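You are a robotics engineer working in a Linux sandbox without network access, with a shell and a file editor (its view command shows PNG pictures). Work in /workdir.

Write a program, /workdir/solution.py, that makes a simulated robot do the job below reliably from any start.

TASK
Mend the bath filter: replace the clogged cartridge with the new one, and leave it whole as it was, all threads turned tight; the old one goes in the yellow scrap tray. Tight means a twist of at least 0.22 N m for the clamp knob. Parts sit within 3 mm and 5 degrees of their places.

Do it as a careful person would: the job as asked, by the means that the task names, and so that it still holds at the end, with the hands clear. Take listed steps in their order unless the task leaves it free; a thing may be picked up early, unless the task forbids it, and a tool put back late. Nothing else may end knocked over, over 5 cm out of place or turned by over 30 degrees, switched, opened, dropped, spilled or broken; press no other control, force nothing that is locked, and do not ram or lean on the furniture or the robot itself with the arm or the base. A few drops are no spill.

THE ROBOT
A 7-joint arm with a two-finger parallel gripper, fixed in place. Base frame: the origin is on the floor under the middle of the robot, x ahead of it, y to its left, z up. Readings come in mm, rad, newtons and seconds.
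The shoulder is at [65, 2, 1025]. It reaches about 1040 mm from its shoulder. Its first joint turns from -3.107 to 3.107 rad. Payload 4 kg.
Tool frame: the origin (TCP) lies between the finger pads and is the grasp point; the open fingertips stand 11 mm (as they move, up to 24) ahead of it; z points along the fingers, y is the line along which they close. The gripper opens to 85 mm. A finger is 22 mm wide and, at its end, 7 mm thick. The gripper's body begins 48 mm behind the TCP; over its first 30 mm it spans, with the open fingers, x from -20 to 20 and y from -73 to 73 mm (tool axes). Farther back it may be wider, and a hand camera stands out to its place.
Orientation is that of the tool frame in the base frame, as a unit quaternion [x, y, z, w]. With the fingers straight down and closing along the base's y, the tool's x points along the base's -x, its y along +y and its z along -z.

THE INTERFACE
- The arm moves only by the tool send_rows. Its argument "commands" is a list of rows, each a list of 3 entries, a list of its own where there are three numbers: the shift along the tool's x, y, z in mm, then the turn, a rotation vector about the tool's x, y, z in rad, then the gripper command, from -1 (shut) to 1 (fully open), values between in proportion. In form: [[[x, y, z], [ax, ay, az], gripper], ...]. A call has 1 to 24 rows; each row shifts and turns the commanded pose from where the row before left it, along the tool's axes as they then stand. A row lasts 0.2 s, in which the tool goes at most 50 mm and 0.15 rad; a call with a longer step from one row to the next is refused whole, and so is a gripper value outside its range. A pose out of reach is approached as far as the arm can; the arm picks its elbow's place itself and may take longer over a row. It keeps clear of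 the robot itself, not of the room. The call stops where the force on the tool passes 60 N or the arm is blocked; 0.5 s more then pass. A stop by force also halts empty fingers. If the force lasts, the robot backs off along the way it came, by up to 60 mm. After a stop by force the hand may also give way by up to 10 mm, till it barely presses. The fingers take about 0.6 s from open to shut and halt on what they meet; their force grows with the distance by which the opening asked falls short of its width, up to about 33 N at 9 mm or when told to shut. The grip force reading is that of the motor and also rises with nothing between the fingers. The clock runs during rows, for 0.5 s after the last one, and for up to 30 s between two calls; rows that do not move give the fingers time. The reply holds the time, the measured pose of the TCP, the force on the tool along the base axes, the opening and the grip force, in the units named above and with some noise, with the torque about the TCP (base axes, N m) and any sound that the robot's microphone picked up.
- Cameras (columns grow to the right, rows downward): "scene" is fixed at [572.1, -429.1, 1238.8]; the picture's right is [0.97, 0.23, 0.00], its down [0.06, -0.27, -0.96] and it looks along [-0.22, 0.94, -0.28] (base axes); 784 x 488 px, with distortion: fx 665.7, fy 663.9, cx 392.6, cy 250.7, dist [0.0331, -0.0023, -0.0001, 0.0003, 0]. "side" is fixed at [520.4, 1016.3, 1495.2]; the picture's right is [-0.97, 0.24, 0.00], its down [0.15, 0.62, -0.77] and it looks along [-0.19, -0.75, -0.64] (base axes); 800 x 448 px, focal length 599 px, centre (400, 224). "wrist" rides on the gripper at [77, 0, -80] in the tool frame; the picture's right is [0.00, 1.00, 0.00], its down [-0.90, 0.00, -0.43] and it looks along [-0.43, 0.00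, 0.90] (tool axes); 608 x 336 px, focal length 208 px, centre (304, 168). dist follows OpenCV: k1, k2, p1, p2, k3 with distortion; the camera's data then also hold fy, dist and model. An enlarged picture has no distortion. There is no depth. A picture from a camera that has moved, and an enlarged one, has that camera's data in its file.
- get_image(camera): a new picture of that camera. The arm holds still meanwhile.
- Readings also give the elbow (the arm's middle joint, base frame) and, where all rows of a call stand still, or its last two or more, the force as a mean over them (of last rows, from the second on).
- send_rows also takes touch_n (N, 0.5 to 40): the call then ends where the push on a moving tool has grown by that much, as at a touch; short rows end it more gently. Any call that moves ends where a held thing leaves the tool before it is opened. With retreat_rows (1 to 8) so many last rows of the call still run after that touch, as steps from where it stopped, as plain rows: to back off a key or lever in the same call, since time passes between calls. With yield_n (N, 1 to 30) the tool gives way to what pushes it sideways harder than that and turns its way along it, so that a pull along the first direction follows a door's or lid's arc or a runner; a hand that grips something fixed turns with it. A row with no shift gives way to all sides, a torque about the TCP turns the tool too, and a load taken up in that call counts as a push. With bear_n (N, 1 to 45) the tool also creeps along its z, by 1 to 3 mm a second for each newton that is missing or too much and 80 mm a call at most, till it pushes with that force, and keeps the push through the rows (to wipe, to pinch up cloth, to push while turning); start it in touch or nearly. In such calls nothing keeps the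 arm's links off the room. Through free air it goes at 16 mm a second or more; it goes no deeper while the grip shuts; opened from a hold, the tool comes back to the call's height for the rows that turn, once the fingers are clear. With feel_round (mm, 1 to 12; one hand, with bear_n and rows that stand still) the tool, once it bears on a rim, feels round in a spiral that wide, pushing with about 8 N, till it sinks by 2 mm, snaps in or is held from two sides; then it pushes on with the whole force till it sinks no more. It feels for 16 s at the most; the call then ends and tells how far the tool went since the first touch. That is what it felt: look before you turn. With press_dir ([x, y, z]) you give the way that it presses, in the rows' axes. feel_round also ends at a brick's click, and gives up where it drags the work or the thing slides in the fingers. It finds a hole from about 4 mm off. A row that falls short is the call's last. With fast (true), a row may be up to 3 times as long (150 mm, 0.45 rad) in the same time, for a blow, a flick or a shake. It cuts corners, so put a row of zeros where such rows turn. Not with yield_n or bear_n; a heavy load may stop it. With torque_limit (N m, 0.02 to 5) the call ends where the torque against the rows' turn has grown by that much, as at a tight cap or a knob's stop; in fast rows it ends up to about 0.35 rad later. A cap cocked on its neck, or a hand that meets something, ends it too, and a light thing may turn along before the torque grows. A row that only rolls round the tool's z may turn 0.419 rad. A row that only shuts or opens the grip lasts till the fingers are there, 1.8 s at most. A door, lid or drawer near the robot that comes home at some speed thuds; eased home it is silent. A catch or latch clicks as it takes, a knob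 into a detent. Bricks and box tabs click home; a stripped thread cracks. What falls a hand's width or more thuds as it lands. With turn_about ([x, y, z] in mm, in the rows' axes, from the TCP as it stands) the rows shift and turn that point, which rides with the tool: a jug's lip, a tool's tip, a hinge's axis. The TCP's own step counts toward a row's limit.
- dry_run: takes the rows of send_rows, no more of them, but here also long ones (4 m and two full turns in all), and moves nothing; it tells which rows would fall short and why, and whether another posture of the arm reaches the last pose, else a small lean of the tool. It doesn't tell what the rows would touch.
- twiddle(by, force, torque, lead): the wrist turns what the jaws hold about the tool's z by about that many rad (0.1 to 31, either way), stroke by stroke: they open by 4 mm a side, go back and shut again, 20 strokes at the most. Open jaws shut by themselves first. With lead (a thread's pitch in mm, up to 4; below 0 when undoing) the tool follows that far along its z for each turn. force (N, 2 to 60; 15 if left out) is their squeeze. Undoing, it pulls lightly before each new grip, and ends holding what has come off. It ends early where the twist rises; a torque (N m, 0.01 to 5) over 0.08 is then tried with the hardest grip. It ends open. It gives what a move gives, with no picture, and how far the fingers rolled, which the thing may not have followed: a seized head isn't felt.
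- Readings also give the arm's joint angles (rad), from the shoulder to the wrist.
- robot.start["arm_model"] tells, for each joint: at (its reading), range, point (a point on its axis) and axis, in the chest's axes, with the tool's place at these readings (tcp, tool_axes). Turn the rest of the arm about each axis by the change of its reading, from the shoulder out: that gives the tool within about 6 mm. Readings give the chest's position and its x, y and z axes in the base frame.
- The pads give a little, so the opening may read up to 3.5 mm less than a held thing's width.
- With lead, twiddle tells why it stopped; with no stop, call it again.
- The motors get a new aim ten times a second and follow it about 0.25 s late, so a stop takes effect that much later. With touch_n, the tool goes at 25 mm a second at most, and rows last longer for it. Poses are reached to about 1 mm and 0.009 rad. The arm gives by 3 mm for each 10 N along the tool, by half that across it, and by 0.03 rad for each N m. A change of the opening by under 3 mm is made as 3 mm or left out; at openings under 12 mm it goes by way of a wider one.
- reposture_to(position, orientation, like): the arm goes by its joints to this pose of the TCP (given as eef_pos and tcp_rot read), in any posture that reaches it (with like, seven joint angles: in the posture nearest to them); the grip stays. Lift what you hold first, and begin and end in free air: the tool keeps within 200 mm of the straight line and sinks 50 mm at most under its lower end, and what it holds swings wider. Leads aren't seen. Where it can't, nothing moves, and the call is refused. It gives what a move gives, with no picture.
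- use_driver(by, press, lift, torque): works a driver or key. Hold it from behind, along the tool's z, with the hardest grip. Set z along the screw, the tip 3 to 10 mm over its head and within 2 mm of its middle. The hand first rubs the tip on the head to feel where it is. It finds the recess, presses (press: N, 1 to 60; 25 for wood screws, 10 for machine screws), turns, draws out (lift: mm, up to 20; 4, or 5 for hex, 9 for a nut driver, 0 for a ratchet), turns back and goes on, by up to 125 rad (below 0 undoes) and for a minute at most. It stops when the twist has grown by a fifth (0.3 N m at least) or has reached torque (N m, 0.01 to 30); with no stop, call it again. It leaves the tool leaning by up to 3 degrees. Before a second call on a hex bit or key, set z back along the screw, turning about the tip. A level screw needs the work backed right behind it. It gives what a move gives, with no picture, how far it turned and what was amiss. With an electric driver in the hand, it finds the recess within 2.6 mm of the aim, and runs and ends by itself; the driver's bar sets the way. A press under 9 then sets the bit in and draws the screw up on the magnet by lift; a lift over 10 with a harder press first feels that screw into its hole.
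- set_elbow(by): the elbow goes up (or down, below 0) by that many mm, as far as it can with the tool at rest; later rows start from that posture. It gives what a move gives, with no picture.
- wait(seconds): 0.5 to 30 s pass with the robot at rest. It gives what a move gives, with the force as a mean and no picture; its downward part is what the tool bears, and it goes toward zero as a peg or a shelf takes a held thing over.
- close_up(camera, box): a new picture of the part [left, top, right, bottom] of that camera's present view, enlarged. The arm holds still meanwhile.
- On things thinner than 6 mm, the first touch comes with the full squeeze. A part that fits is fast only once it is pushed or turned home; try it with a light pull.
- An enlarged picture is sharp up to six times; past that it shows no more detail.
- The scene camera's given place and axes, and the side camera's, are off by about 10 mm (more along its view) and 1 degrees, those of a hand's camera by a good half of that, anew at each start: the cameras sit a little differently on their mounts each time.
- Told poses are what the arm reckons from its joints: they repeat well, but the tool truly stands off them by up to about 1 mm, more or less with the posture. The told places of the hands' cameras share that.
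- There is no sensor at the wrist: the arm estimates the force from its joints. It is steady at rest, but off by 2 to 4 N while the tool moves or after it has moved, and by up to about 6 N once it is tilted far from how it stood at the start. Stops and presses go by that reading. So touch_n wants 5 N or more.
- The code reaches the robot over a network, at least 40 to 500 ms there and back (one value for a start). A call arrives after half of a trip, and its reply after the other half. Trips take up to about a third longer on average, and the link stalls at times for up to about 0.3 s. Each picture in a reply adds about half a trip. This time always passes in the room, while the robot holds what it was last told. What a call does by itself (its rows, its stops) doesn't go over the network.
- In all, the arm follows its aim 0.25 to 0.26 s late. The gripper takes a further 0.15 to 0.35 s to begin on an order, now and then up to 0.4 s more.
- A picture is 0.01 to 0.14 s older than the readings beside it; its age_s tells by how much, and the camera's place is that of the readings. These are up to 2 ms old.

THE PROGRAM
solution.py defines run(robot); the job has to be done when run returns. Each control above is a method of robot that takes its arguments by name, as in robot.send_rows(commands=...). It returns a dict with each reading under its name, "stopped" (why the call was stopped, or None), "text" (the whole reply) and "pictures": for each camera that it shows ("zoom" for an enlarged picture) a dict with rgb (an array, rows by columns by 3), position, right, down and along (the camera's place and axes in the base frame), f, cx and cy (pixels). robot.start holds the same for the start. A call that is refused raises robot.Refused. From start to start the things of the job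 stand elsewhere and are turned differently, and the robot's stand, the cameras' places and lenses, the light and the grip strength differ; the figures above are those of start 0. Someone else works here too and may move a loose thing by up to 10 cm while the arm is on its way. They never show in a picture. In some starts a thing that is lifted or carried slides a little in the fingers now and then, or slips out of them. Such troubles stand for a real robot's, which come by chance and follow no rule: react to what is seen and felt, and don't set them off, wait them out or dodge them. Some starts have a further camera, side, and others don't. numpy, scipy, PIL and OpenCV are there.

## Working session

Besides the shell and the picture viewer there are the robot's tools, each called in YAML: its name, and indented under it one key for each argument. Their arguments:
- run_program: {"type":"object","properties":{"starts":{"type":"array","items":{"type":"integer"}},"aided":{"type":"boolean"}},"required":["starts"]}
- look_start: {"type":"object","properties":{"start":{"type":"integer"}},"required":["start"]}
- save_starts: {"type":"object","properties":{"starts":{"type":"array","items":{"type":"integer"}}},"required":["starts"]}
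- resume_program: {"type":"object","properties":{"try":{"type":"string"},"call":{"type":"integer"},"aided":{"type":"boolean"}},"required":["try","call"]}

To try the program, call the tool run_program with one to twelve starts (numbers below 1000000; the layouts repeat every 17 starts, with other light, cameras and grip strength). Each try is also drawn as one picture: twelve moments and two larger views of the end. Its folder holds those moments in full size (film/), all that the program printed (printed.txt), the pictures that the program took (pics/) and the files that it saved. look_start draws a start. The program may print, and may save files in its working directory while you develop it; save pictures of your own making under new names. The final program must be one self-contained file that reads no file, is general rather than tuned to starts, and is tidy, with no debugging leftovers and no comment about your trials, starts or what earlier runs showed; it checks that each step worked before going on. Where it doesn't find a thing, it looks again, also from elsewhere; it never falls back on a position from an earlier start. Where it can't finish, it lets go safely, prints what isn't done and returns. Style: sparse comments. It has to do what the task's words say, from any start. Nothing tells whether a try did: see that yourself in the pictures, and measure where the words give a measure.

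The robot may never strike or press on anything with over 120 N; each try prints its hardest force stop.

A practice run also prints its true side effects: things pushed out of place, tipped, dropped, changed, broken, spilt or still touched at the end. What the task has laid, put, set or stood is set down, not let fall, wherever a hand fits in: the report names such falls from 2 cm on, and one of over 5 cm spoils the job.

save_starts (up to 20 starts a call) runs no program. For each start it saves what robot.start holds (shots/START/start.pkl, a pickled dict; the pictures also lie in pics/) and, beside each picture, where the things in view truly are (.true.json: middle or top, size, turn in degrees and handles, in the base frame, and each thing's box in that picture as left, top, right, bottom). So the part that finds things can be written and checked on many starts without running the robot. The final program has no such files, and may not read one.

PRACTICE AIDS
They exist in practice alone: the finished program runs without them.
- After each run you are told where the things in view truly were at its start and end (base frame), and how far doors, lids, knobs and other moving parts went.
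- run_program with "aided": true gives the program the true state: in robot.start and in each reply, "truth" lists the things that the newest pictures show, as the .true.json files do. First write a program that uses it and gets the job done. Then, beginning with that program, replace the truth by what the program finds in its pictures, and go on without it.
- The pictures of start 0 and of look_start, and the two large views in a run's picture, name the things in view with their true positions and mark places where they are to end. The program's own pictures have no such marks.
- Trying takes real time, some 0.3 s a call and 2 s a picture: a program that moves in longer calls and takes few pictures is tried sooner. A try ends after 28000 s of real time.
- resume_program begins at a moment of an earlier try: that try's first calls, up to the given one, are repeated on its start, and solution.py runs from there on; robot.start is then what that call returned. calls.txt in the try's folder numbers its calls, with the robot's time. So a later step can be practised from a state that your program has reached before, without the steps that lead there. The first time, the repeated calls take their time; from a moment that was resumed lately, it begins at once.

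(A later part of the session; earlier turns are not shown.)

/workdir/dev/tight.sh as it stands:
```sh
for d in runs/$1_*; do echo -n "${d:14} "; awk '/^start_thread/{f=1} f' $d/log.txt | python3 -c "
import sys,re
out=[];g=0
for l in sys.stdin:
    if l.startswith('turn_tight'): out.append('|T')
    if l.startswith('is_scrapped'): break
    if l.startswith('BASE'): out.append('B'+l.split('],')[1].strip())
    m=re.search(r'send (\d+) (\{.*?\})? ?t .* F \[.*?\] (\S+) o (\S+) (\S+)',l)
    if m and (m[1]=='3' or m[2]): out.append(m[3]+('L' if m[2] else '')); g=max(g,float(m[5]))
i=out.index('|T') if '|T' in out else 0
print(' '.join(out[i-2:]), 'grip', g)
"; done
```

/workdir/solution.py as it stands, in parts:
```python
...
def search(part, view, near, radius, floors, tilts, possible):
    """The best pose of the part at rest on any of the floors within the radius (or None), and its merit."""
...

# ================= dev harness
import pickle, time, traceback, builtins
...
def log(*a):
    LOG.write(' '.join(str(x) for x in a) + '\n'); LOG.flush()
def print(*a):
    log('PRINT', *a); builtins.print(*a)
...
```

View /tmp/m.png

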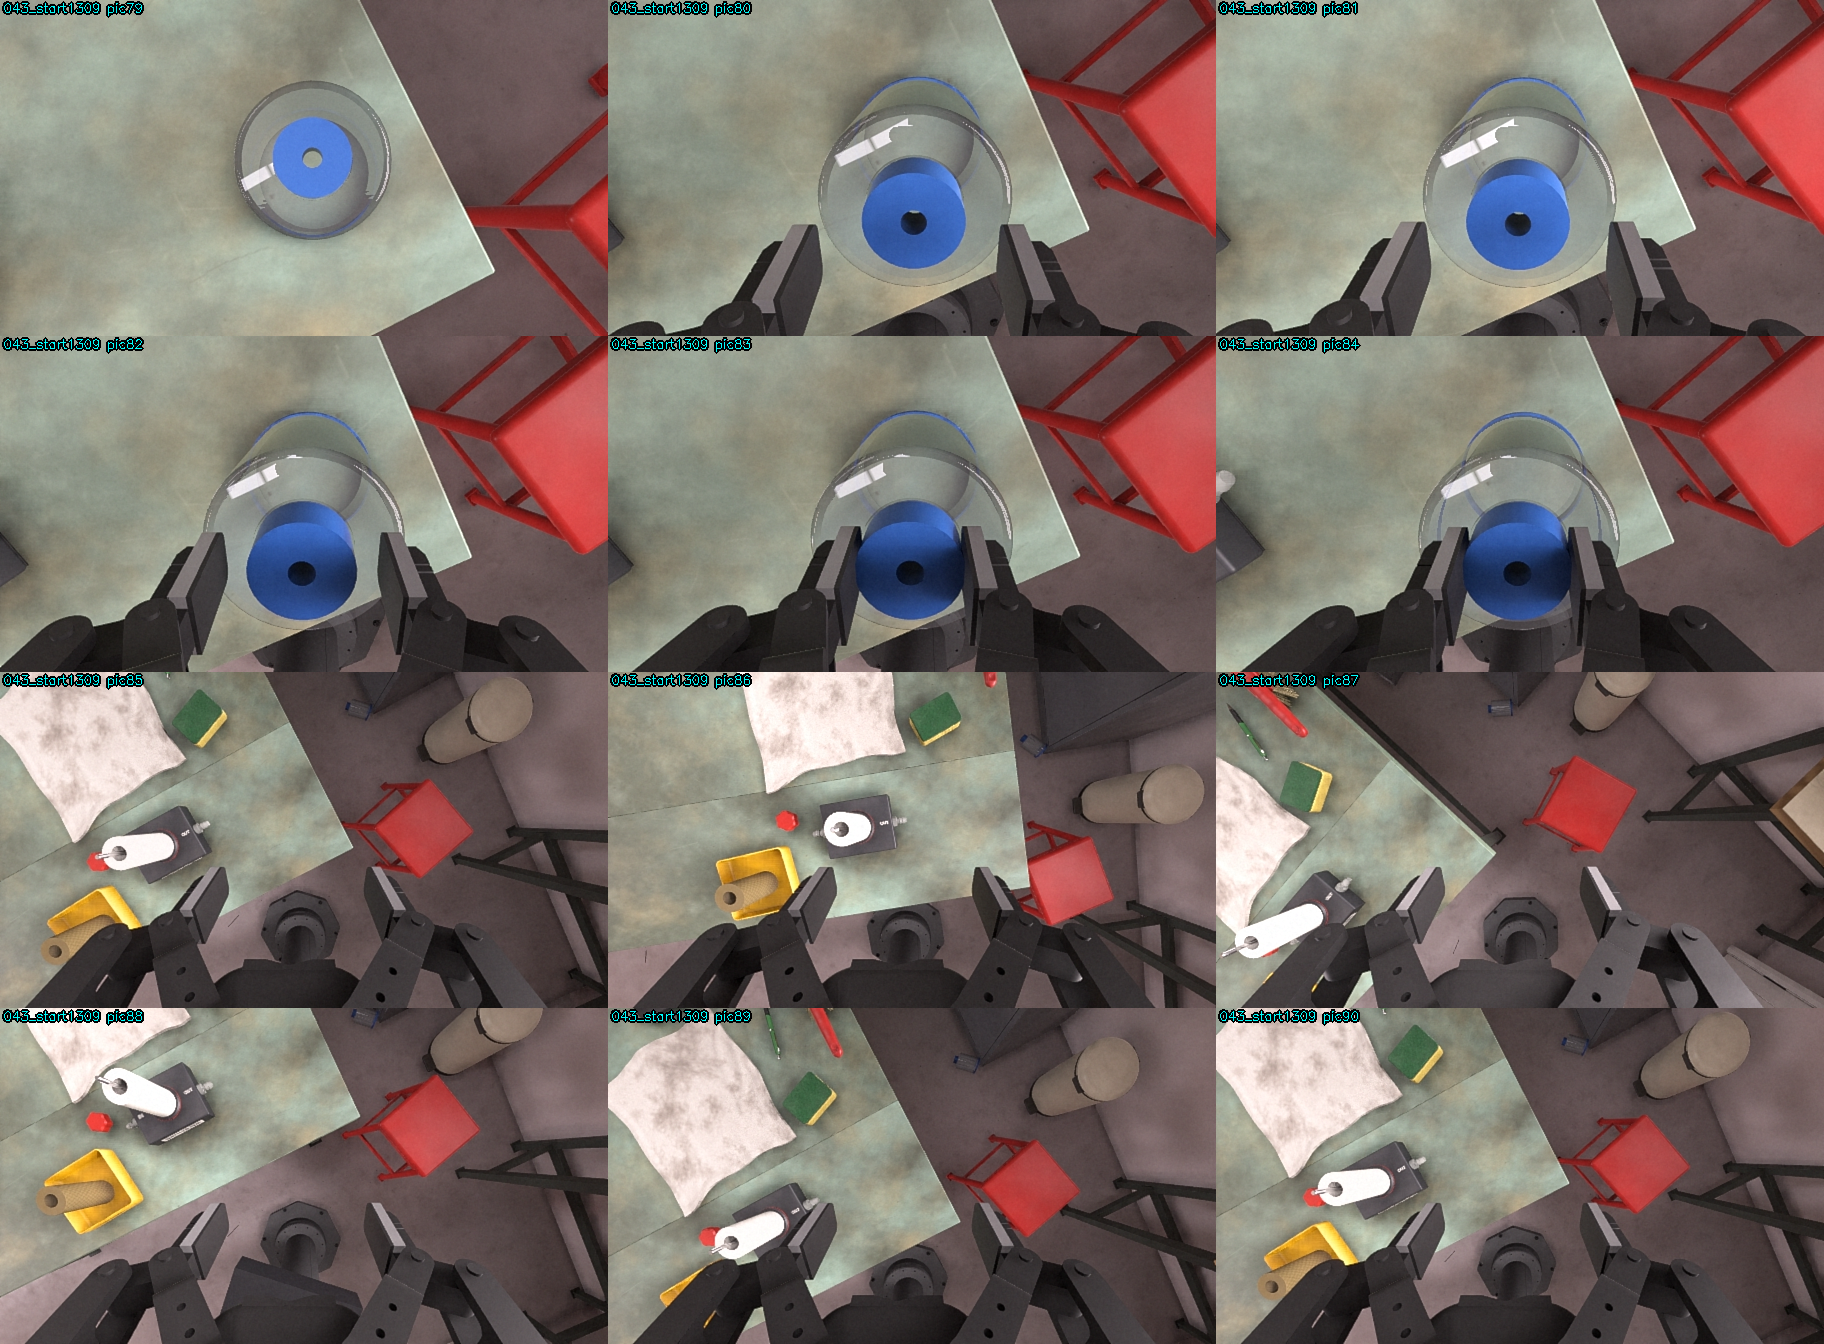

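run_program:
  starts: [1306,419,111,301,604,614,617,609,302,107,602,8]
  aided: true

```text
start 1306: the program ran to its end; ended at 698 s after 496 calls; force stops 0; side effects: none; picture: runs/047_start1306/film.png
truly, at the start (base frame, mm): new cartridge middle [758.0, 262.0, 810.0], turned -86.0 degrees; filter bowl middle [566.0, 382.0, 862.0], turned -45.0 degrees; clamp knob middle [566.0, 382.0, 941.0], turned -45.0 degrees; clogged cartridge middle [566.0, 382.0, 854.0], turned -45.0 degrees; yellow scrap tray top [362.0, 562.0, 764.0], turned -39.0 degrees
truly, at the end (base frame, mm): new cartridge middle [565.0, 381.0, 854.0], turned -69.0 degrees; filter bowl middle [566.0, 381.0, 862.0], turned -40.0 degrees; clamp knob middle [565.0, 382.0, 941.0], turned -62.0 degrees; clogged cartridge middle [361.0, 570.0, 814.0], turned -19.0 degrees; yellow scrap tray top [362.0, 562.0, 764.0], turned -39.0 degrees; filter base middle [565.0, 382.0, 850.0], turned -45.0 degrees
Mishap: stopped in row 2: the held thing left the tool; the commanded pose is now the measured one.
The filter is mended.

start 419: the program ran to its end; ended at 750 s after 483 calls; force stops 0; side effects: none; picture: runs/047_start419/film.png
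truly, at the start (base frame, mm): new cartridge middle [791.0, 181.0, 810.0], turned -142.0 degrees; filter bowl middle [601.0, 347.0, 862.0], turned -45.0 degrees; clamp knob middle [601.0, 347.0, 941.0], turned -45.0 degrees; clogged cartridge middle [601.0, 347.0, 854.0], turned -45.0 degrees; yellow scrap tray top [382.0, 490.0, 764.0], turned -67.0 degrees
truly, at the end (base frame, mm): new cartridge middle [600.0, 346.0, 854.0], turned -123.0 degrees; filter bowl middle [601.0, 347.0, 862.0], turned -45.0 degrees; clamp knob middle [600.0, 346.0, 941.0], turned -65.0 degrees; clogged cartridge middle [380.0, 486.0, 814.0], turned -21.0 degrees; yellow scrap tray top [383.0, 490.0, 764.0], turned -67.0 degrees; filter base middle [600.0, 346.0, 850.0], turned -45.0 degrees; yellow scrap tray middle [383.0, 490.0, 777.0], turned -67.0 degrees
The filter is mended.

start 111: the program ran to its end; ended at 717 s after 475 calls; force stops 0; side effects: none; picture: runs/047_start111/film.png
truly, at the start (base frame, mm): new cartridge middle [685.0, 103.0, 810.0], turned -43.0 degrees; filter bowl middle [495.0, 241.0, 862.0], turned -45.0 degrees; clamp knob middle [495.0, 241.0, 941.0], turned -45.0 degrees; clogged cartridge middle [495.0, 241.0, 854.0], turned -45.0 degrees; yellow scrap tray top [282.0, 344.0, 764.0], turned -83.0 degrees
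truly, at the end (base frame, mm): new cartridge middle [496.0, 241.0, 854.0], turned -20.0 degrees; filter bowl middle [495.0, 241.0, 862.0], turned -44.0 degrees; clamp knob middle [496.0, 241.0, 941.0], turned -68.0 degrees; clogged cartridge middle [277.0, 341.0, 814.0], turned -17.0 degrees; yellow scrap tray top [282.0, 344.0, 764.0], turned -83.0 degrees; filter base middle [496.0, 241.0, 850.0], turned -45.0 degrees; yellow scrap tray middle [282.0, 344.0, 777.0], turned -83.0 degrees
The filter is mended.

start 301: the program ran to its end; ended at 797 s after 475 calls; force stops 0; side effects: none; picture: runs/047_start301/film.png
truly, at the start (base frame, mm): new cartridge middle [708.0, 157.0, 810.0], turned 102.0 degrees; filter bowl middle [530.0, 276.0, 862.0], turned -45.0 degrees; clamp knob middle [530.0, 276.0, 941.0], turned -45.0 degrees; clogged cartridge middle [530.0, 276.0, 854.0], turned -45.0 degrees; yellow scrap tray top [321.0, 417.0, 764.0], turned -63.0 degrees
truly, at the end (base frame, mm): new cartridge middle [530.0, 275.0, 854.0], turned 119.0 degrees; filter bowl middle [529.0, 275.0, 862.0], turned -41.0 degrees; clamp knob middle [530.0, 275.0, 941.0], turned 112.0 degrees; clogged cartridge middle [318.0, 412.0, 814.0], turned -17.0 degrees; yellow scrap tray top [321.0, 417.0, 764.0], turned -63.0 degrees; filter base middle [530.0, 275.0, 850.0], turned -45.0 degrees; yellow scrap tray middle [321.0, 417.0, 777.0], turned -63.0 degrees
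The filter is mended.

start 604: the program ran to its end; ended at 830 s after 538 calls; force stops 0; side effects: none; picture: runs/047_start604/film.png
truly, at the start (base frame, mm): new cartridge middle [685.0, 103.0, 810.0], turned -43.0 degrees; filter bowl middle [495.0, 241.0, 862.0], turned -45.0 degrees; clamp knob middle [495.0, 241.0, 941.0], turned -45.0 degrees; clogged cartridge middle [495.0, 241.0, 854.0], turned -45.0 degrees; yellow scrap tray top [282.0, 344.0, 764.0], turned -83.0 degrees; filter base middle [495.0, 241.0, 850.0], turned -45.0 degrees
truly, at the end (base frame, mm): new cartridge middle [496.0, 241.0, 854.0], turned -123.0 degrees; filter bowl middle [497.0, 241.0, 862.0], turned -43.0 degrees; clamp knob middle [496.0, 241.0, 941.0], turned -70.0 degrees; clogged cartridge middle [279.0, 340.0, 814.0], turned -17.0 degrees; yellow scrap tray top [282.0, 344.0, 764.0], turned -83.0 degrees; filter base middle [496.0, 241.0, 850.0], turned -45.0 degrees; yellow scrap tray middle [282.0, 344.0, 777.0], turned -83.0 degrees
Mishap: stopped in row 4: the held thing left the tool; the commanded pose is now the measured one.
The filter is mended.

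start 614: the program ran to its end; ended at 733 s after 484 calls; force stops 0; side effects: none; picture: runs/047_start614/film.png
truly, at the start (base frame, mm): new cartridge middle [720.0, 191.0, 810.0], turned 15.0 degrees; filter bowl middle [601.0, 347.0, 862.0], turned -45.0 degrees; clamp knob middle [601.0, 347.0, 941.0], turned -45.0 degrees; clogged cartridge middle [601.0, 347.0, 854.0], turned -45.0 degrees; yellow scrap tray top [434.0, 501.0, 764.0], turned -49.0 degrees
truly, at the end (base frame, mm): new cartridge middle [601.0, 347.0, 854.0], turned 26.0 degrees; filter bowl middle [601.0, 348.0, 862.0], turned -39.0 degrees; clamp knob middle [601.0, 347.0, 941.0], turned -59.0 degrees; clogged cartridge middle [432.0, 499.0, 814.0], turned -24.0 degrees; yellow scrap tray top [434.0, 501.0, 764.0], turned -49.0 degrees; filter base middle [601.0, 347.0, 850.0], turned -45.0 degrees; yellow scrap tray middle [434.0, 501.0, 777.0], turned -49.0 degrees
Mishap: the clamp knob is not where it was.
The filter is mended.

start 617: the program ran to its end; ended at 629 s after 462 calls; force stops 0; side effects: none; picture: runs/047_start617/film.png
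truly, at the start (base frame, mm): new cartridge middle [614.0, 275.0, 810.0], turned 28.0 degrees; filter bowl middle [459.0, 347.0, 862.0], turned -45.0 degrees; clamp knob middle [459.0, 347.0, 941.0], turned -45.0 degrees; clogged cartridge middle [459.0, 347.0, 854.0], turned -45.0 degrees; yellow scrap tray top [279.0, 533.0, 764.0], turned -50.0 degrees
truly, at the end (base frame, mm): new cartridge middle [459.0, 347.0, 854.0], turned 42.0 degrees; filter bowl middle [460.0, 348.0, 862.0], turned -45.0 degrees; clamp knob middle [460.0, 347.0, 941.0], turned -46.0 degrees; clogged cartridge middle [276.0, 539.0, 814.0], turned -17.0 degrees; yellow scrap tray top [279.0, 534.0, 764.0], turned -50.0 degrees; filter base middle [460.0, 347.0, 850.0], turned -45.0 degrees; yellow scrap tray middle [279.0, 534.0, 777.0], turned -50.0 degrees
The filter is mended.

start 609: the program ran to its end; ended at 757 s after 524 calls; force stops 0; side effects: none; picture: runs/047_start609/film.png
truly, at the start (base frame, mm): new cartridge middle [758.0, 262.0, 810.0], turned -86.0 degrees; filter bowl middle [566.0, 382.0, 862.0], turned -45.0 degrees; clamp knob middle [566.0, 382.0, 941.0], turned -45.0 degrees; clogged cartridge middle [566.0, 382.0, 854.0], turned -45.0 degrees; yellow scrap tray top [362.0, 562.0, 764.0], turned -39.0 degrees
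truly, at the end (base frame, mm): new cartridge middle [564.0, 382.0, 854.0], turned -69.0 degrees; filter bowl middle [564.0, 382.0, 862.0], turned -45.0 degrees; clamp knob middle [565.0, 382.0, 941.0], turned -51.0 degrees; clogged cartridge middle [361.0, 562.0, 814.0], turned -14.0 degrees; yellow scrap tray top [362.0, 562.0, 764.0], turned -39.0 degrees; filter base middle [565.0, 382.0, 850.0], turned -45.0 degrees; yellow scrap tray middle [362.0, 562.0, 777.0], turned -39.0 degrees
Mishap: stopped in row 5: the held thing left the tool; the commanded pose is now the measured one.
Mishap: stopped in row 5: the held thing left the tool; the commanded pose is now the measured one.
The filter is mended.

start 302: the program ran to its end; ended at 875 s after 499 calls; force stops 0; side effects: none; picture: runs/047_start302/film.png
truly, at the start (base frame, mm): new cartridge middle [785.0, 202.0, 810.0], turned 177.0 degrees; filter bowl middle [636.0, 311.0, 862.0], turned -45.0 degrees; clamp knob middle [636.0, 311.0, 941.0], turned -45.0 degrees; clogged cartridge middle [636.0, 311.0, 854.0], turned -45.0 degrees; yellow scrap tray top [418.0, 492.0, 764.0], turned -40.0 degrees
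truly, at the end (base frame, mm): new cartridge middle [637.0, 311.0, 854.0], turned -169.0 degrees; filter bowl middle [636.0, 312.0, 862.0], turned -44.0 degrees; clamp knob middle [637.0, 312.0, 941.0], turned -56.0 degrees; clogged cartridge middle [413.0, 491.0, 814.0], turned -20.0 degrees; yellow scrap tray top [418.0, 492.0, 764.0], turned -40.0 degrees; filter base middle [637.0, 312.0, 850.0], turned -45.0 degrees
Mishap: stopped in row 5: the held thing left the tool; the commanded pose is now the measured one.
The filter is mended.

start 107: the program ran to its end; ended at 859 s after 754 calls; force stops 0; side effects: bf bowl on the floor; picture: runs/047_start107/film.png
truly, at the start (base frame, mm): new cartridge middle [614.0, 275.0, 810.0], turned 28.0 degrees; filter bowl middle [459.0, 347.0, 862.0], turned -45.0 degrees; clamp knob middle [459.0, 347.0, 941.0], turned -45.0 degrees; clogged cartridge middle [459.0, 347.0, 854.0], turned -45.0 degrees; yellow scrap tray top [279.0, 533.0, 764.0], turned -50.0 degrees; filter base middle [459.0, 347.0, 850.0], turned -45.0 degrees
truly, at the end (base frame, mm): new cartridge middle [459.0, 345.0, 854.0], turned 43.0 degrees; filter bowl middle [-392.0, -417.0, 40.0], turned -13.0 degrees; clamp knob middle [187.0, 671.0, 773.0], turned -85.0 degrees; clogged cartridge middle [270.0, 535.0, 814.0], turned -12.0 degrees; yellow scrap tray top [279.0, 533.0, 764.0], turned -50.0 degrees; filter base middle [460.0, 346.0, 850.0], turned -44.0 degrees; yellow scrap tray middle [279.0, 533.0, 777.0], turned -50.0 degrees
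Mishap: stopped in row 4: the held thing left the tool; the commanded pose is now the measured one.
Mishap: the filter bowl is nowhere to be seen.
Mishap: the filter bowl is nowhere to be seen.
Mishap: the filter bowl is nowhere to be seen.
Mishap: the filter bowl is nowhere to be seen.
Mishap: the filter bowl is nowhere to be seen.
Mishap: the filter bowl is nowhere to be seen.
Mishap: the filter bowl is nowhere to be seen.
Mishap: the filter bowl is nowhere to be seen.
Mishap: the filter bowl is nowhere to be seen.
Not done: fitting the bowl, screwing the knob on tight, checking the scrap tray

start 602: the program ran to its end; ended at 829 s after 477 calls; force stops 0; side effects: none; picture: runs/047_start602/film.png
truly, at the start (base frame, mm): new cartridge middle [618.0, 149.0, 810.0], turned 115.0 degrees; filter bowl middle [601.0, 347.0, 862.0], turned -45.0 degrees; clamp knob middle [601.0, 347.0, 941.0], turned -45.0 degrees; clogged cartridge middle [601.0, 347.0, 854.0], turned -45.0 degrees; yellow scrap tray top [451.0, 509.0, 764.0], turned -53.0 degrees
truly, at the end (base frame, mm): new cartridge middle [601.0, 347.0, 854.0], turned 133.0 degrees; filter bowl middle [601.0, 346.0, 862.0], turned -40.0 degrees; clamp knob middle [601.0, 347.0, 941.0], turned -55.0 degrees; clogged cartridge middle [448.0, 510.0, 814.0], turned -24.0 degrees; yellow scrap tray top [451.0, 509.0, 764.0], turned -53.0 degrees; filter base middle [601.0, 347.0, 850.0], turned -45.0 degrees; yellow scrap tray middle [451.0, 509.0, 777.0], turned -53.0 degrees
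The filter is mended.

start 8: the program ran to its end; ended at 770 s after 472 calls; force stops 0; side effects: none; picture: runs/047_start8/film.png
truly, at the start (base frame, mm): new cartridge middle [743.0, 295.0, 810.0], turned 153.0 degrees; filter bowl middle [495.0, 453.0, 862.0], turned -45.0 degrees; clamp knob middle [495.0, 453.0, 941.0], turned -45.0 degrees; clogged cartridge middle [495.0, 453.0, 854.0], turned -45.0 degrees; yellow scrap tray top [292.0, 596.0, 764.0], turned -24.0 degrees
truly, at the end (base frame, mm): new cartridge middle [494.0, 453.0, 854.0], turned 177.0 degrees; filter bowl middle [494.0, 453.0, 862.0], turned -47.0 degrees; clamp knob middle [495.0, 453.0, 941.0], turned -74.0 degrees; clogged cartridge middle [291.0, 596.0, 814.0], turned -22.0 degrees; yellow scrap tray top [292.0, 597.0, 764.0], turned -24.0 degrees; filter base middle [495.0, 453.0, 850.0], turned -45.0 degrees; yellow scrap tray middle [292.0, 597.0, 777.0], turned -24.0 degrees
The filter is mended.
```

```bash
cd /workdir; bash dev/tight.sh 047; grep -n -B32 -A8 -m1 'left the tool' runs/047_start107/log.txt | cut -c1-230; grep -E '^(FOOT|TRAY)' runs/047_start107/log.txt
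```

```text
107  grip 0
111 0.11L 0.33L |T -0.11 0.28 0.93 0.84 0.73 0.98 0.28 grip 43.4
1306 -0.1L -0.47L |T -0.4 0.22 0.08 0.36 0.74 0.74 0.52 -0.11 grip 45.1
301 0.01L -0.37L |T 0.48 0.45 0.52 0.06 0.87 0.95 -0.25 grip 42.2
302 -0.15L 0.05L |T 0.23 0.56 0.65 0.63 0.71 0.03 grip 23.6
419 -0.12L -0.19L |T -0.36 0.11 0.13 0.16 0.7 B-45.0) 0.85 0.72 -0.21 grip 43.6
602 0.19L -0.03L |T 0.26 0.45 0.69 0.74 0.42 -0.05 grip 25.4
604 0.08L 0.24L |T -0.02 0.06 0.3 0.71 0.89 0.79 1.2 0.06 grip 43.3
609 -0.08L -0.2L |T -0.31 0.22 0.34 0.32 0.54 0.56 -0.27 grip 24.3
614 0.07L 0.07L |T 0.21 0.55 0.4 0.73 0.65 -0.02 grip 42.5
617 0.03L -0.21L |T 0.02 0.4 0.74 0.72 0.53 -0.07 grip 23.4
8 0.02L -0.31L |T -0.07 0.57 0.6 0.78 0.52 -0.08 grip 26.6
446-approach filter bowl
447-   #284 send 1  t 352.7 [459.9, 347.1, 937.5] F [0.0, -0.4, -0.6] 0.15 o 57.1 0.1 j [0.8, 0.6, 0.1, 1.4, -0.0, 1.2, 0.0] 
448-   #285 dry every row is in reach
449-   #286 send 2  t 353.8 [460.2, 347.0, 982.6] F [1.2, -1.5, -0.7] -0.07 o 57.1 0.1 j [0.8, 0.6, 0.1, 1.3, -0.0, 1.3, 0.0] 
450-   #287 send 13  t 357.0 [91.9, 662.7, 982.1] F [1.5, -0.4, 0.0] -0.05 o 57.1 0.1 j [1.5, 1.0, -0.2, 0.4, 0.1, 1.7, -0.0] 
451-   #288 send 3 {'touch_n': 12} t 359.6 [91.8, 664.4, 929.8] F [0.1, -1.2, -0.4] 0.1 o 57.1 0.0 j [1.5, 1.0, -0.2, 0.6, 0.1, 1.5, -0.0] 
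452-   #289 pic74 {'camera': 'wrist', 'box': [140, 64, 455, 239]}
453- -> inspect filter bowl P[91.8, 663.6, 890.2]/0.5 ERR [-0.5, 1.1, -1.8] tilt 0 yaw 10.0 m0.00c0.93 m0.85c0.92 m0.83c1.00
454-   #290 send 1  t 360.5 [91.7, 663.1, 930.5] F [1.8, -0.6, -0.1] 0.06 o 57.1 0.1 j [1.5, 1.0, -0.2, 0.6, 0.1, 1.5, -0.0] 
455-   #291 send 1  t 361.3 [91.8, 664.5, 930.3] F [1.1, -0.2, -0.5] 0.06 o 57.1 0.2 j [1.5, 1.0, -0.2, 0.6, 0.1, 1.5, -0.0] 
456-   #292 pic75 {'camera': 'wrist', 'box': [140, 65, 455, 239]}
457- -> inspect filter bowl P[91.8, 663.6, 890.0]/0.6 ERR [-0.5, 1.1, -2.0] tilt 0 yaw 10.0 m0.85c0.92 m0.83c1.00 m0.84c1.00
458-   #293 send 2 {'touch_n': 8} t 363.2 [92.6, 663.2, 897.9] F [0.5, -0.4, 0.1] 0.01 o 57.1 0.0 j [1.5, 1.0, -0.2, 0.7, 0.1, 1.4, -0.0] 
459-   #294 pic76 {'camera': 'wrist', 'box': [111, 63, 479, 266]}
460- -> inspect filter bowl P[91.7, 663.5, 889.5]/0.6 ERR [-0.6, 0.9, -2.4] tilt 0 yaw 10.0 m0.83c1.00 m0.84c1.00 m0.82c1.00
461-   #295 send 1  t 364.2 [91.3, 663.5, 898.1] F [0.8, -0.7, -0.5] -0.02 o 57.1 0.1 j [1.5, 1.0, -0.2, 0.7, 0.1, 1.4, -0.0] 
462-   #296 send 1  t 364.9 [92.0, 663.3, 897.5] F [0.6, -0.8, -0.1] -0.05 o 57.1 0.1 j [1.5, 1.0, -0.2, 0.7, 0.1, 1.4, -0.0] 
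463-   #297 send 1  t 366.6 [91.9, 663.3, 898.0] F [0.7, -1.7, 1.1] -0.06 o 37.0 23.5 j [1.5, 1.0, -0.2, 0.7, 0.1, 1.4, -0.0] 
464-lift filter bowl
465-   #298 pic77 {'camera': 'wrist', 'box': [113, 63, 479, 266]}
466- -> check_hold filter bowl P[92.1, 663.6, 890.0]/0.7 ERR [-0.4, 1.0, -2.0] tilt 0 yaw 10.0 m0.69c1.00 m0.69c1.00 m0.00c1.00
467-   #299 send 2  t 367.7 [91.2, 663.7, 923.7] F [0.0, 0.5, -2.8] -0.19 o 37.0 23.6 j [1.5, 1.0, -0.2, 0.6, 0.1, 1.5, -0.0] 
468-secure
469-   #300 pic78 {'camera': 'wrist', 'box': [113, 63, 480, 266]}
470- -> check_hold filter bowl P[91.3, 664.0, 915.0]/0.9 ERR [-0.4, 1.2, -2.0] tilt 0 yaw 10.0 m0.76c1.00 m0.78c1.00 m0.00c1.00
471-bring_to_stud
472-carry ([460.39, 346.99, 953.5]) 0
473-   #301 dry every row is in reach
474-   #302 send 2  t 369.1 [91.4, 663.0, 980.1] F [1.4, 0.0, -1.4] -0.2 o 37.0 23.9 j [1.5, 1.0, -0.2, 0.4, 0.1, 1.7, -0.0] 
475-secure
476-   #303 pic79 {'camera': 'wrist', 'box': [113, 63, 479, 265]}
477- -> check_hold filter bowl P[91.7, 663.2, 972.6]/1.0 ERR [0.0, 0.3, -2.4] tilt 0 yaw 10.0 m0.76c1.00 m0.77c1.00 m0.00c0.92
478:   #304 send 4  t 370.8 [89.3, 609.3, 1091.4] F [0.5, -2.0, 0.5] 0.04 o 0.0 18.4 j [1.5, 0.8, -0.2, 0.4, 0.1, 1.9, -0.0] stopped in row 4: the held thing left the tool; the commanded pose is  heard:thud
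479- !! carry stopped in row 4: the held thing left the tool; the commanded pose is now the measured one
480- !! bring_to_stud stopped in row 4: the held thing left the tool; the commanded pose is now the measured one
481- !! fit stopped in row 4: the held thing left the tool; the commanded pose is now the measured one
482-PRINT Mishap: stopped in row 4: the held thing left the tool; the commanded pose is now the measured one.
483-recover filter bowl
484-   #305 send 1  t 372.1 [89.1, 609.3, 1091.4] F [0.3, -1.5, 0.0] 0.08 o 57.1 0.1 j [1.5, 0.8, -0.2, 0.4, 0.1, 1.9, -0.0]  heard:thud, thud, thud
485-locate filter bowl [89.1, 609.3, 1091.4]
486-   #306 send 1  t 372.9 [89.1, 608.3, 1091.7] F [0.4, -0.9, 0.4] 0.06 o 57.1 0.0 j [1.5, 0.8, -0.2, 0.4, 0.1, 1.9, -0.0] 
FOOT [459.8, 347.5, 758.5] mount [3.295, 6.125, -4.516, -0.002, 0.011, -0.012] gains [1.104, 1.066, 1.0] ERR [0.8, 0.5, -1.5] tilt 0 yaw -45.0
TRAY P[271.8, 535.5, 758.5]/0.0 {'name': 'yellow scrap tray', 'centre': [279.0, 533.0, 777.0], 'size': [150.0, 140.0, 35.0], 'yaw': -50.0, 'tilt': 0, 'foot_top_z': [760.0, 795.0]}
```

View /workdir/runs/047_start107/film.png

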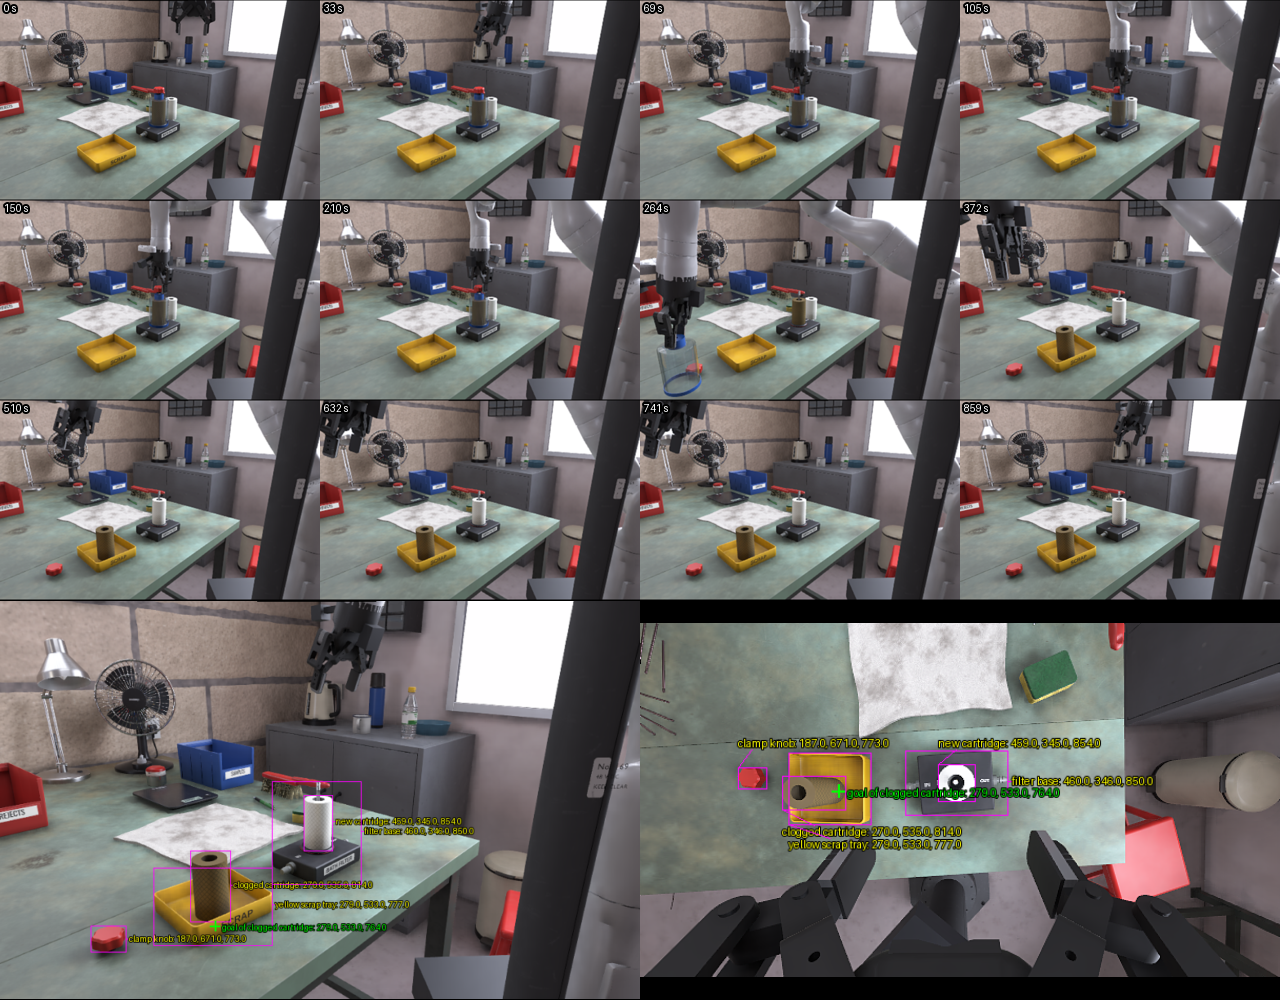

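```bash
cd /workdir; python3 - <<'EOF'
import glob,re,ast
import numpy as np
tot=0
for f in sorted(glob.glob('runs/0[1-4]*/log.txt')):
    sol=open(f.replace('log.txt','solution.py')).read()
    if 'DROP' in sol or 'def drop' in sol or 'drops' in sol.split('# ================= dev harness')[-1]: continue
    L=open(f).read().split('\n'); tot+=1
    part=None; lift_t=None; lp=None
    for i,l in enumerate(L):
        m=re.match(r'lift (.*)',l)
        if m: part=m[1]; lp=None
        m=re.search(r' t ([\d.]+) (\[.*?\]) F',l)
        if m and part and lp is None: lp=ast.literal_eval(m[2])
        if m and 'left the tool' in l:
            p=ast.literal_eval(m[2]); out='?'
            for k in L[i:]:
                mm=re.search(r'-> locate |-> spot .*? P(\[.*?\])/([\d.]+)',k)
                if mm and mm[1]: out=f'{mm[1]} tilt {mm[2]}'; break
                if 'nowhere' in k: out='LOST'; break
            print(f[5:-8].ljust(16), (part or '')[:9].ljust(10),'from',np.round(lp or [0]).astype(int),'at',np.round(p).astype(int),'->',out)
print(tot)
EOF
```

```text
025_start2002    new cartr  from [784 203 880] at [ 732  188 1047] -> [742.7, 182.1, 860.0] tilt 2.2
025_start3003    filter bo  from [ 600  346 1015] at [ 600  346 1015] -> [600.9, 348.3, 931.1] tilt 0.2
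025_start3003    clamp kno  from [621 164 815] at [608 288 996] -> [644.0, -4.0, 787.0] tilt 89.2
028_start107     clogged c  from [460 348 960] at [460 348 960] -> [460.2, 357.2, 806.4] tilt 174.5
028_start107     new cartr  from [615 276 883] at [615 276 883] -> [614.9, 277.2, 861.5] tilt 1.7
028_start108     filter bo  from [424 311 992] at [424 311 992] -> [423.8, 310.9, 929.4] tilt 1.5
028_start108     new cartr  from [502 143 881] at [ 502  142 1050] -> [617.9, 269.5, 794.0] tilt 88.9
031_start203     clamp kno  from [188 596 815] at [186 596 984] -> [72.7, 618.3, 759.1] tilt 178.1
033_start416     filter bo  from [ 494  450 1093] at [ 494  450 1093] -> [489.5, 457.8, 964.9] tilt 0.0
033_start422     new cartr  from [757 262 879] at [ 719  248 1017] -> [846.2, 271.0, 787.8] tilt 90.4
035_start602     filter bo  from [244 638 926] at [244 638 926] -> [240.5, 647.0, 892.6] tilt 0.0
035_start610     filter bo  from [ 530  278 1047] at [ 530  278 1047] -> [529.9, 282.1, 963.9] tilt 0.0
035_start610     new cartr  from [670 143 882] at [670 143 882] -> [662.5, 170.8, 862.1] tilt 0.0
036_start618     new cartr  from [502 144 880] at [ 502  143 1025] -> [508.0, 116.5, 790.5] tilt 90.4
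036_start618     new cartr  from [144 632 880] at [ 144  632 1024] -> [164.5, 622.7, 861.2] tilt 0.0
036_start621     filter bo  from [ 494  238 1093] at [ 494  238 1093] -> [490.9, 244.6, 966.9] tilt 0.0
036_start622     filter bo  from [ 530  417 1006] at [ 530  417 1006] -> [529.5, 417.6, 926.3] tilt 0.0
044_start1306    new cartr  from [756 260 883] at [ 710  244 1055] -> [724.3, 418.0, 791.8] tilt 89.7
047_start107     filter bo  from [ 91 664 924] at [  89  609 1091] -> LOST
047_start1306    filter bo  from [608 208 927] at [608 208 927] -> [604.9, 226.9, 893.5] tilt 0.0
047_start302     filter bo  from [ 634  312 1003] at [ 634  312 1003] -> [637.0, 311.9, 929.7] tilt 0.0
047_start604     new cartr  from [687 102 881] at [688 102 999] -> [673.8, 253.3, 790.3] tilt 90.2
047_start609     clogged c  from [566 381 971] at [566 381 971] -> [566.2, 381.3, 904.1] tilt 0.0
047_start609     clogged c  from [566 382 967] at [566 382 967] -> [566.4, 381.0, 904.6] tilt 0.0
110
```

```bash
cd /workdir; cat dev/mapall.py; ls dev; sed -n 200,418p src/a_vision.py
```

```text
import sys, glob, json, pickle, os, numpy as np
from multiprocessing import Pool
sys.argv, ARGS = sys.argv[:1], sys.argv[1:]
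exec(open('/workdir/dev/remap.py').read().split("def build")[0])
for a in ARGS: exec(open(a).read())
LAY={}
for i in range(17):
    T={}
    for f in glob.glob(f'/workdir/shots/{i}/pics/*.true.json'): T.update({t['name']:t for t in json.load(open(f))['things']})
    LAY[i]=(np.r_[T['clamp knob']['centre'][:2],760.], np.array(T['new cartridge']['centre'])+[0,0,50])
def views(run):
    foot,new=LAY[int(run.split('start')[1])%17]
    fs=[f for f in sorted(glob.glob(run+'/pics/*_wrist.png')) if int(f.split('/')[-1][:3])<75]
    hands=[]
    for f in fs:
        d=json.load(open(f[:-3]+'json')); hands.append(camera_of(d)@EYE.inverse())
    low=[i for i,h in enumerate(hands) if h.p[2]<1005]
    if len(low)!=3 or len(fs)<low[-1]+4: return None
    rgb=View(pic(fs[low[0]-3])).rgb
    columns = abs(abs(np.linspace(-1, 1, rgb.shape[1])) - 0.56) < 0.12
    g=(KNUCKLE_TINT / rgb[-len(rgb) // 7:, columns].mean((0, 1))) ** 0.8; g/=g.min()
    return foot,new,[View(pic(fs[i]),np.zeros(6),g,hands[i],85) for i in range(low[-1]+1,low[-1]+4)]
def make(run):
    r=views(run)
    if not r: return None
    foot,new,vs=r; b=Bench(foot)
    for v in vs: b.note(v)
    b.tray=max((b.find_tray(v,b.foot,550) for v in vs),key=lambda t:t[1])[0]; b.poses[NEW]=Pose(new); b.clear_away(NEW)
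    return b,vs
def one(run):
    r=make(run)
    if not r: return None
    b,vs=r
    s=next(b.free_spots(KNOB)); b.poses[KNOB]=Pose(s+26*UP); s2=next(b.free_spots(BOWL))
    n=np.array([1,1,0])/2**.5
    sat=np.mean(vs[0].rgb.max(-1)[:200]>250)
    return dict(run=run.split('/')[-1], lay=int(run.split('start')[1])%17, edge=(b.points[b.extent>0]@n).min(), k=s@n, b=s2@n, sat=sat, bare=np.sum(b.bare&(apart(b.points,b.foot)<450)), spots=(s,s2))
if __name__=='__main__':
    runs=sorted(glob.glob('/workdir/runs/03[3-9]_*')+glob.glob('/workdir/runs/04[1-9]_*'))
    with Pool(2) as p: res=[r for r in p.map(one,runs) if r]
    ed={l:np.median([r['edge'] for r in res if r['lay']==l]) for l in {r['lay'] for r in res}}
    ba={l:np.median([r['bare'] for r in res if r['lay']==l]) for l in ed}
    print(len(res),'sat pct',np.round(np.percentile([r['sat'] for r in res],[50,75,90,97,100]),2))
    print('in from edge: knob',np.round(np.percentile([r['k']-ed[r['lay']] for r in res],[0,5,25,50])),'bowl',np.round(np.percentile([r['b']-ed[r['lay']] for r in res],[0,5,25,50])))
    for r in res:
        e=ed[r['lay']]
        if abs(r['edge']-e)>25 or abs(r['bare']/ba[r['lay']]-1)>0.15 or min(r['k'],r['b'])-e<70: print(r['run'], 'sat %.2f edge %+.0f bare %.2f knob %.0f bowl %.0f'%(r['sat'], r['edge']-e, r['bare']/ba[r['lay']], r['k']-e, r['b']-e))
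agree.py
aid.py
base.py
calall.py
cast.py
cast2.py
cast3.py
data.py
drops.py
e1.py
errs.py
findtest.py
fk.py
gl2.py
gl3.py
gl4.py
glare.py
grips.py
harness.py
knobfit.py
knobfit2.py
mapall.py
margins.py
mm.py
mont.py
mounts.pkl
ortho.py
parks.py
parts.py
pp.py
remap.py
resume.py
shapefit.py
shift.py
sm.py
srch.py
srch2.py
sub.py
sumaid.py
tight.sh
traytest.py
wide.py


def camera_of(picture):
    axes = np.array([picture['right'], picture['down'], picture['along']]).T
    return Pose(picture['position'], Rotation.from_matrix(axes).as_matrix())


class View(Lens):
    """A picture with its camera; for the wrist camera also the hand that is in it."""

    def __init__(self, picture, mount=np.zeros(6), gains=1.0, hand=None, opening=85.0):
        self.told = camera_of(picture)
        super().__init__(self.told.nudged(mount), picture)
        self.hand, self.opening = hand, opening
        self.rgb = cv2.GaussianBlur(np.float32(np.minimum(gains * picture['rgb'], 255)), (0, 0), 1.0)
        r, g, b = cv2.split(np.log(self.rgb + 10))
        self.light, self.green, self.warm = (r + g + b) / 3, g - (r + b) / 2, r - b

    def shows(self, points):
        """Which points are in the picture and not behind a finger."""
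        inside = self.frames(self.project(points))
        if self.hand is not None:
            eye, q = self.hand.local(self.camera.p), self.hand.local(points)
            for x in (12, 4, -4, -12):
                share = (eye[0] - x) / np.maximum(eye[0] - q[..., 0], 1e-3)
                back = fingertip(self.opening) + 2 - (eye[2] + share * (q[..., 2] - eye[2]))
                out = abs(eye[1] + share * (q[..., 1] - eye[1])) - self.opening / 2
                inside &= ~((share < 1) & (back > 0) & (out > -1) & (out < 10 + 0.6 * back))
        return inside

    def likeness(self, colour):
        green, warm = self.green, self.warm
        if colour == 'red':
            return ramp(-green, 0.08, 0.2) * ramp(warm, 0.15, 0.35)
        if colour == 'blue':
            return ramp(-warm, 0.15, 0.35)
        if colour == 'yellow':
            return ramp(green, 0.2, 0.35) * ramp(warm, 0.6, 0.9)
        if colour == 'brown':
            return ramp(warm, 0.25, 0.4) * ramp(green, -0.06, -0.02) * ramp(-green, -0.25, -0.17)
        grey = ramp(-abs(green + 0.01), -0.07, -0.04) * ramp(-abs(warm - 0.03), -0.25, -0.15)
        return grey * ramp(self.light, 4.2, 4.9)

    def contrast(self, colour):
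        """Channels in which the edges of a thing of that colour stand out, against the local brightness."""
        mix = {'red': [[0.8, -0.8, 0], [0, 0, 0], [0, 0, 0]],
               'blue': [[0.2, 0.2, 0.2], [-1.2, 0, 1.2], [0, 0, 0]],
               'brown': [[0.33, 0.33, 0.33], [-1, 2, -1], [1, 0, -1]],
               'white': [[0.33, 0.33, 0.33], [-2, 4, -2], [0.7, 0, -0.7]]}[colour]
        return cv2.merge([*cv2.split(self.rgb @ np.float32(mix).T), self.rgb.mean(-1) + 10])


# ---------------------------------------------------------------- fitting parts to pictures

def normals_at(view, points, tangents):
    d = unit(view.project(points + 0.2 * tangents) - view.project(points))
    return np.stack([d[..., 1], -d[..., 0]], -1)


def knob_edges(pose, view):
    """The knob's outermost points in each direction; side-on, they are spread along its straight edges."""
    normals = heading(np.linspace(0, 2 * np.pi, 121))[:, :2]
    points = KNOB_POINTS[np.argmax(view.project(pose.at(KNOB_POINTS)) @ normals.T, 0)]
    if abs(unit(view.camera.p - pose.p) @ pose.axis) > 0.5:
        return points[1:], normals[1:]
    along = np.r_[0, np.cumsum(np.linalg.norm(np.diff(view.project(pose.at(points)), axis=0), axis=1))]
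    even = np.linspace(0, along[-1], 121)[1:]
    return np.stack([np.interp(even, along, c) for c in points.T], -1), normals[np.searchsorted(along, even)]


def expected_edges(part, pose, view):
    if part is KNOB:
        points, normals = knob_edges(pose, view)
    else:
        points, tangents, seen = (a[0] for a in outline(part, pose.local(view.camera.p)[None], 72))
        points = points[seen]
        normals = normals_at(view, pose.at(points), tangents[seen] @ pose.R.T)
    shown = view.shows(pose.at(points))
    return points[shown], normals[shown]


def nearest_edges(image, pixels, normals, span):
    """The offset along each normal of the best edge within span pixels, and its strength."""
    steps = np.arange(-np.ceil(span) - 2, np.ceil(span) + 3)
    across = normals[:, ::-1] * [1, -1]
    line = pixels[:, None] + steps[:, None] * normals[:, None]
    profile = np.mean([sample(image, line + k * across[:, None]) for k in (-1.5, 0, 1.5)], 0)
    slope = np.linalg.norm(profile[:, 2:, :3] - profile[:, :-2, :3], axis=-1) / profile[..., 3].mean(1)[:, None]
    left, mid, right = slope[:, :-2], slope[:, 1:-1], slope[:, 2:]
    merit = np.sqrt(np.minimum(mid, 0.4)) * np.exp(-(steps[2:-2] / span) ** 2) * ((mid >= left) & (mid > right))
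    best = np.arange(len(pixels)), merit.argmax(1)
    peak = (right - left)[best] / np.maximum(2 * (2 * mid - left - right)[best], 1e-6)
    return steps[2:-2][best[1]] + np.clip(peak, -0.5, 0.5), ramp(mid[best], 0.015, 0.08) * (merit[best] > 0)


def refine(part, pose, views, slack=(20, 0.3), spans=(5, 3, 1.5, 0.8, 0.6), calibrate=False):
    """Fit the pose to the edges in the views; slack is how far (mm, rad) it may stray from the guess.

    Returns the pose, the share of its outline that lies on edges, and the camera's mounting error.
    """
    images = [view.contrast(part.colour) for view in views]
    spin, mount = 1 if part is KNOB else 1e-4, [10] * 3 + [0.02] * 3 if calibrate else []
    prior = np.array([slack[0]] * 3 + [slack[1]] * 2 + [spin] + mount)
    x, share, stiffness = np.zeros(len(prior)), 0.0, np.diag(3 / prior ** 2)
    if part is KNOB and abs(pose.axis[2]) < 0.3:    # on its rim, the knob's size tells little about its range
        sight = unit(pose.local(views[0].camera.p))
        stiffness[:3, :3] += 100 * np.outer(sight, sight)
    for span in spans:
        now, found = pose.nudged(x), []
        for view, image in zip(views, images):
            if calibrate:
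                view.camera = view.told.nudged(x[6:])
            points, normals = expected_edges(part, now, view)
            if len(points) < 12:
                return pose, 0.0, x[6:]
            pixels, scale = view.project(now.at(points)), float(view.scale(now.p))
            offsets, strength = nearest_edges(image, pixels, normals, max(span * scale, 2))
            tolerance = max(span * scale / 3, 0.6)
            found.append((view, points, normals, np.sum(pixels * normals, 1) + offsets, strength, tolerance))

        def misses(x):
            moved = pose.nudged(x)
            return [(np.sum(view.project(moved.at(points), view.told.nudged(x[6:]) if calibrate else None)
                            * normals, 1) - target) / tolerance
                    for view, points, normals, target, _, tolerance in found]

        strengths = np.concatenate([f[4] for f in found])
        for _ in range(4):
            miss = np.concatenate(misses(x))
            weight = strengths / (1 + miss ** 2)
            J = np.stack([(np.concatenate(misses(x + 1e-4 * e)) - miss) / 1e-4 for e in np.eye(len(x))], 1)
            x = x - np.linalg.solve(J.T * weight @ J + stiffness, J.T * weight @ miss + stiffness @ x)
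        share = np.mean(strengths * (abs(np.concatenate(misses(x))) < 1.5))
    return pose.nudged(x), share, x[6:]


def colour_match(part, view, tops, turns):
    """How well the picture's colours suit each of many poses; the knob's dark boss tells its two faces apart."""
    radius, top, bottom = part.drums[0]
    ring = heading(np.linspace(0, 2 * np.pi, 8, endpoint=False))
    body = np.vstack([0.72 * radius * ring + (top + share * (bottom - top)) * UP for share in (0.02, 0.3, 0.85)])
    points = body @ turns.transpose(0, 2, 1) + tops[:, None]
    likeness, weight = view.likeness(part.colour), view.shows(points)
    alike, light = (sample(image, view.project(points)) for image in (likeness, view.light))
    if part is KNOB:    # glare on its glossy top says little against it
        weight = weight * (1 - 0.85 * ramp(light, 5.0, 5.25) * (1 - alike))
    match = np.sum(alike * weight, 1) / np.maximum(weight.sum(1), 8)
    if part is not KNOB:
        return match
    boss = 6.5 * ring - 24 * UP
    sight = (view.camera.p - tops[:, None]) @ turns - boss
    hidden = (sight[..., 2] > 0) & (apart(boss * sight[..., 2:], -6 * sight) < radius * sight[..., 2])
    pixels = view.project(boss @ turns.transpose(0, 2, 1) + tops[:, None])
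    darker = np.median(light, 1)[:, None] - sample(view.light, pixels)
    red = sample(likeness, pixels)
    return match * np.sqrt(np.where(hidden, red, (1 - red) * ramp(darker, -0.4, 0)).mean(1))


def scores(part, view, tops, turns, blur):
    """How well the picture's edges and colours suit each of many poses."""
    sigma = max(0.7, blur * float(view.scale(tops.mean(0))))
    image = cv2.GaussianBlur(view.contrast(part.colour), (0, 0), sigma)
    dy, dx = (d[..., :3] * (2 + 2 * sigma) / image[..., 3:] for d in np.gradient(image, axis=(0, 1)))
    tensor = cv2.merge([np.sum(a * b, -1) for a, b in ((dx, dx), (dx, dy), (dy, dy))])
    result = []
    for i in range(0, len(tops), 2000):
        p, R = tops[i:i + 2000, None], turns[i:i + 2000].transpose(0, 2, 1)
        points, tangents, seen = outline(part, ((view.camera.p - p) @ R.transpose(0, 2, 1))[:, 0], 24)
        points = points @ R + p
        pixels = view.project(points)
        nx, ny = np.moveaxis(normals_at(view, points, tangents @ R), -1, 0)
        xx, xy, yy = np.moveaxis(sample(tensor, pixels), -1, 0)
        across = np.maximum(xx * nx * nx + 2 * xy * nx * ny + yy * ny * ny, 0)
        edge = ramp(np.sqrt(across), 0.03, 0.3) * (across / (xx + yy + 1e-6)) ** 2 * view.frames(pixels)
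        colour = colour_match(part, view, tops[i:i + 2000], turns[i:i + 2000])
        result.append(np.sum(edge * seen, 1) / seen.sum(1) * colour ** 2)
    return np.concatenate(result)


def verified(part, pose, view, slack=(20, 0.2), span=5):
    """The refined pose and its merit, which is 0 if the picture doesn't bear it out."""
    spins = (0, 0.35, -0.35) if part is KNOB else (0,)
    pose, share, _ = max((refine(part, pose.nudged([0, 0, 0, 0, 0, spin]), [view], slack, (span, 3, 1.5, 0.8, 0.6))
                          for spin in spins), key=lambda fit: fit[1])
    colour = colour_match(part, view, pose.p[None], pose.R[None])[0]
    return pose, share * colour * (share > 0.5 and colour > 0.5)


def search(part, view, near, radius, floors, tilts, possible):
    """The best pose of the part at rest on any of the floors within the radius (or None), and its merit."""
    depth = (part.drums[0][1] + part.drums[0][2]) / 2
    steps = np.arange(-radius, radius + 1, 4.0)
    grid = np.stack(np.meshgrid(steps, steps, [0]), -1).reshape(-1, 3)
    grid = grid[np.linalg.norm(grid, axis=1) <= radius] + near * [1, 1, 0]
    side = int(part.radius * view.scale(np.r_[near[:2], floors[0] + 30])) | 1
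    patches = cv2.blur(view.likeness(part.colour), (side, side))
    tops, turns = [], []
    for floor in floors:
        for tilt in tilts:
            middles = grid + (floor + part.rise(tilt) + depth * np.cos(tilt)) * UP
            pixels = view.project(middles)
            middles = middles[(sample(patches, pixels) > 0.3) & view.frames(pixels)]
            for way in np.radians(np.arange(0, 180 if part.reversible else 360, 12)) if 0 < tilt < 3 else [0.0]:
                R = turn(way * UP) @ turn([0, tilt, 0])
                found = middles - depth * R[:, 2]
                tops.append(found[possible(found - part.height / 2 * R[:, 2], floor)])
                turns.append(np.broadcast_to(R, (len(tops[-1]), 3, 3)))
    tops, turns = np.concatenate(tops), np.concatenate(turns)
    rating = scores(part, view, tops, turns, 2.0) if len(tops) else np.zeros(1)
    best, merit, least = None, 0, max(0.06, 0.4 * rating.max())
    for _ in range(8):
        i = rating.argmax()
        if rating[i] < least:
            break
        pose, value = verified(part, Pose(tops[i], turns[i]), view, (4, 0.15), 4)
        if value > merit + 0.02:
            best, merit = pose, value
        rating[(np.linalg.norm(tops - tops[i], axis=1) < 12) & (turns[:, :, 2] @ turns[i, :, 2] > 0.85)] = 0
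    return best, merit
```

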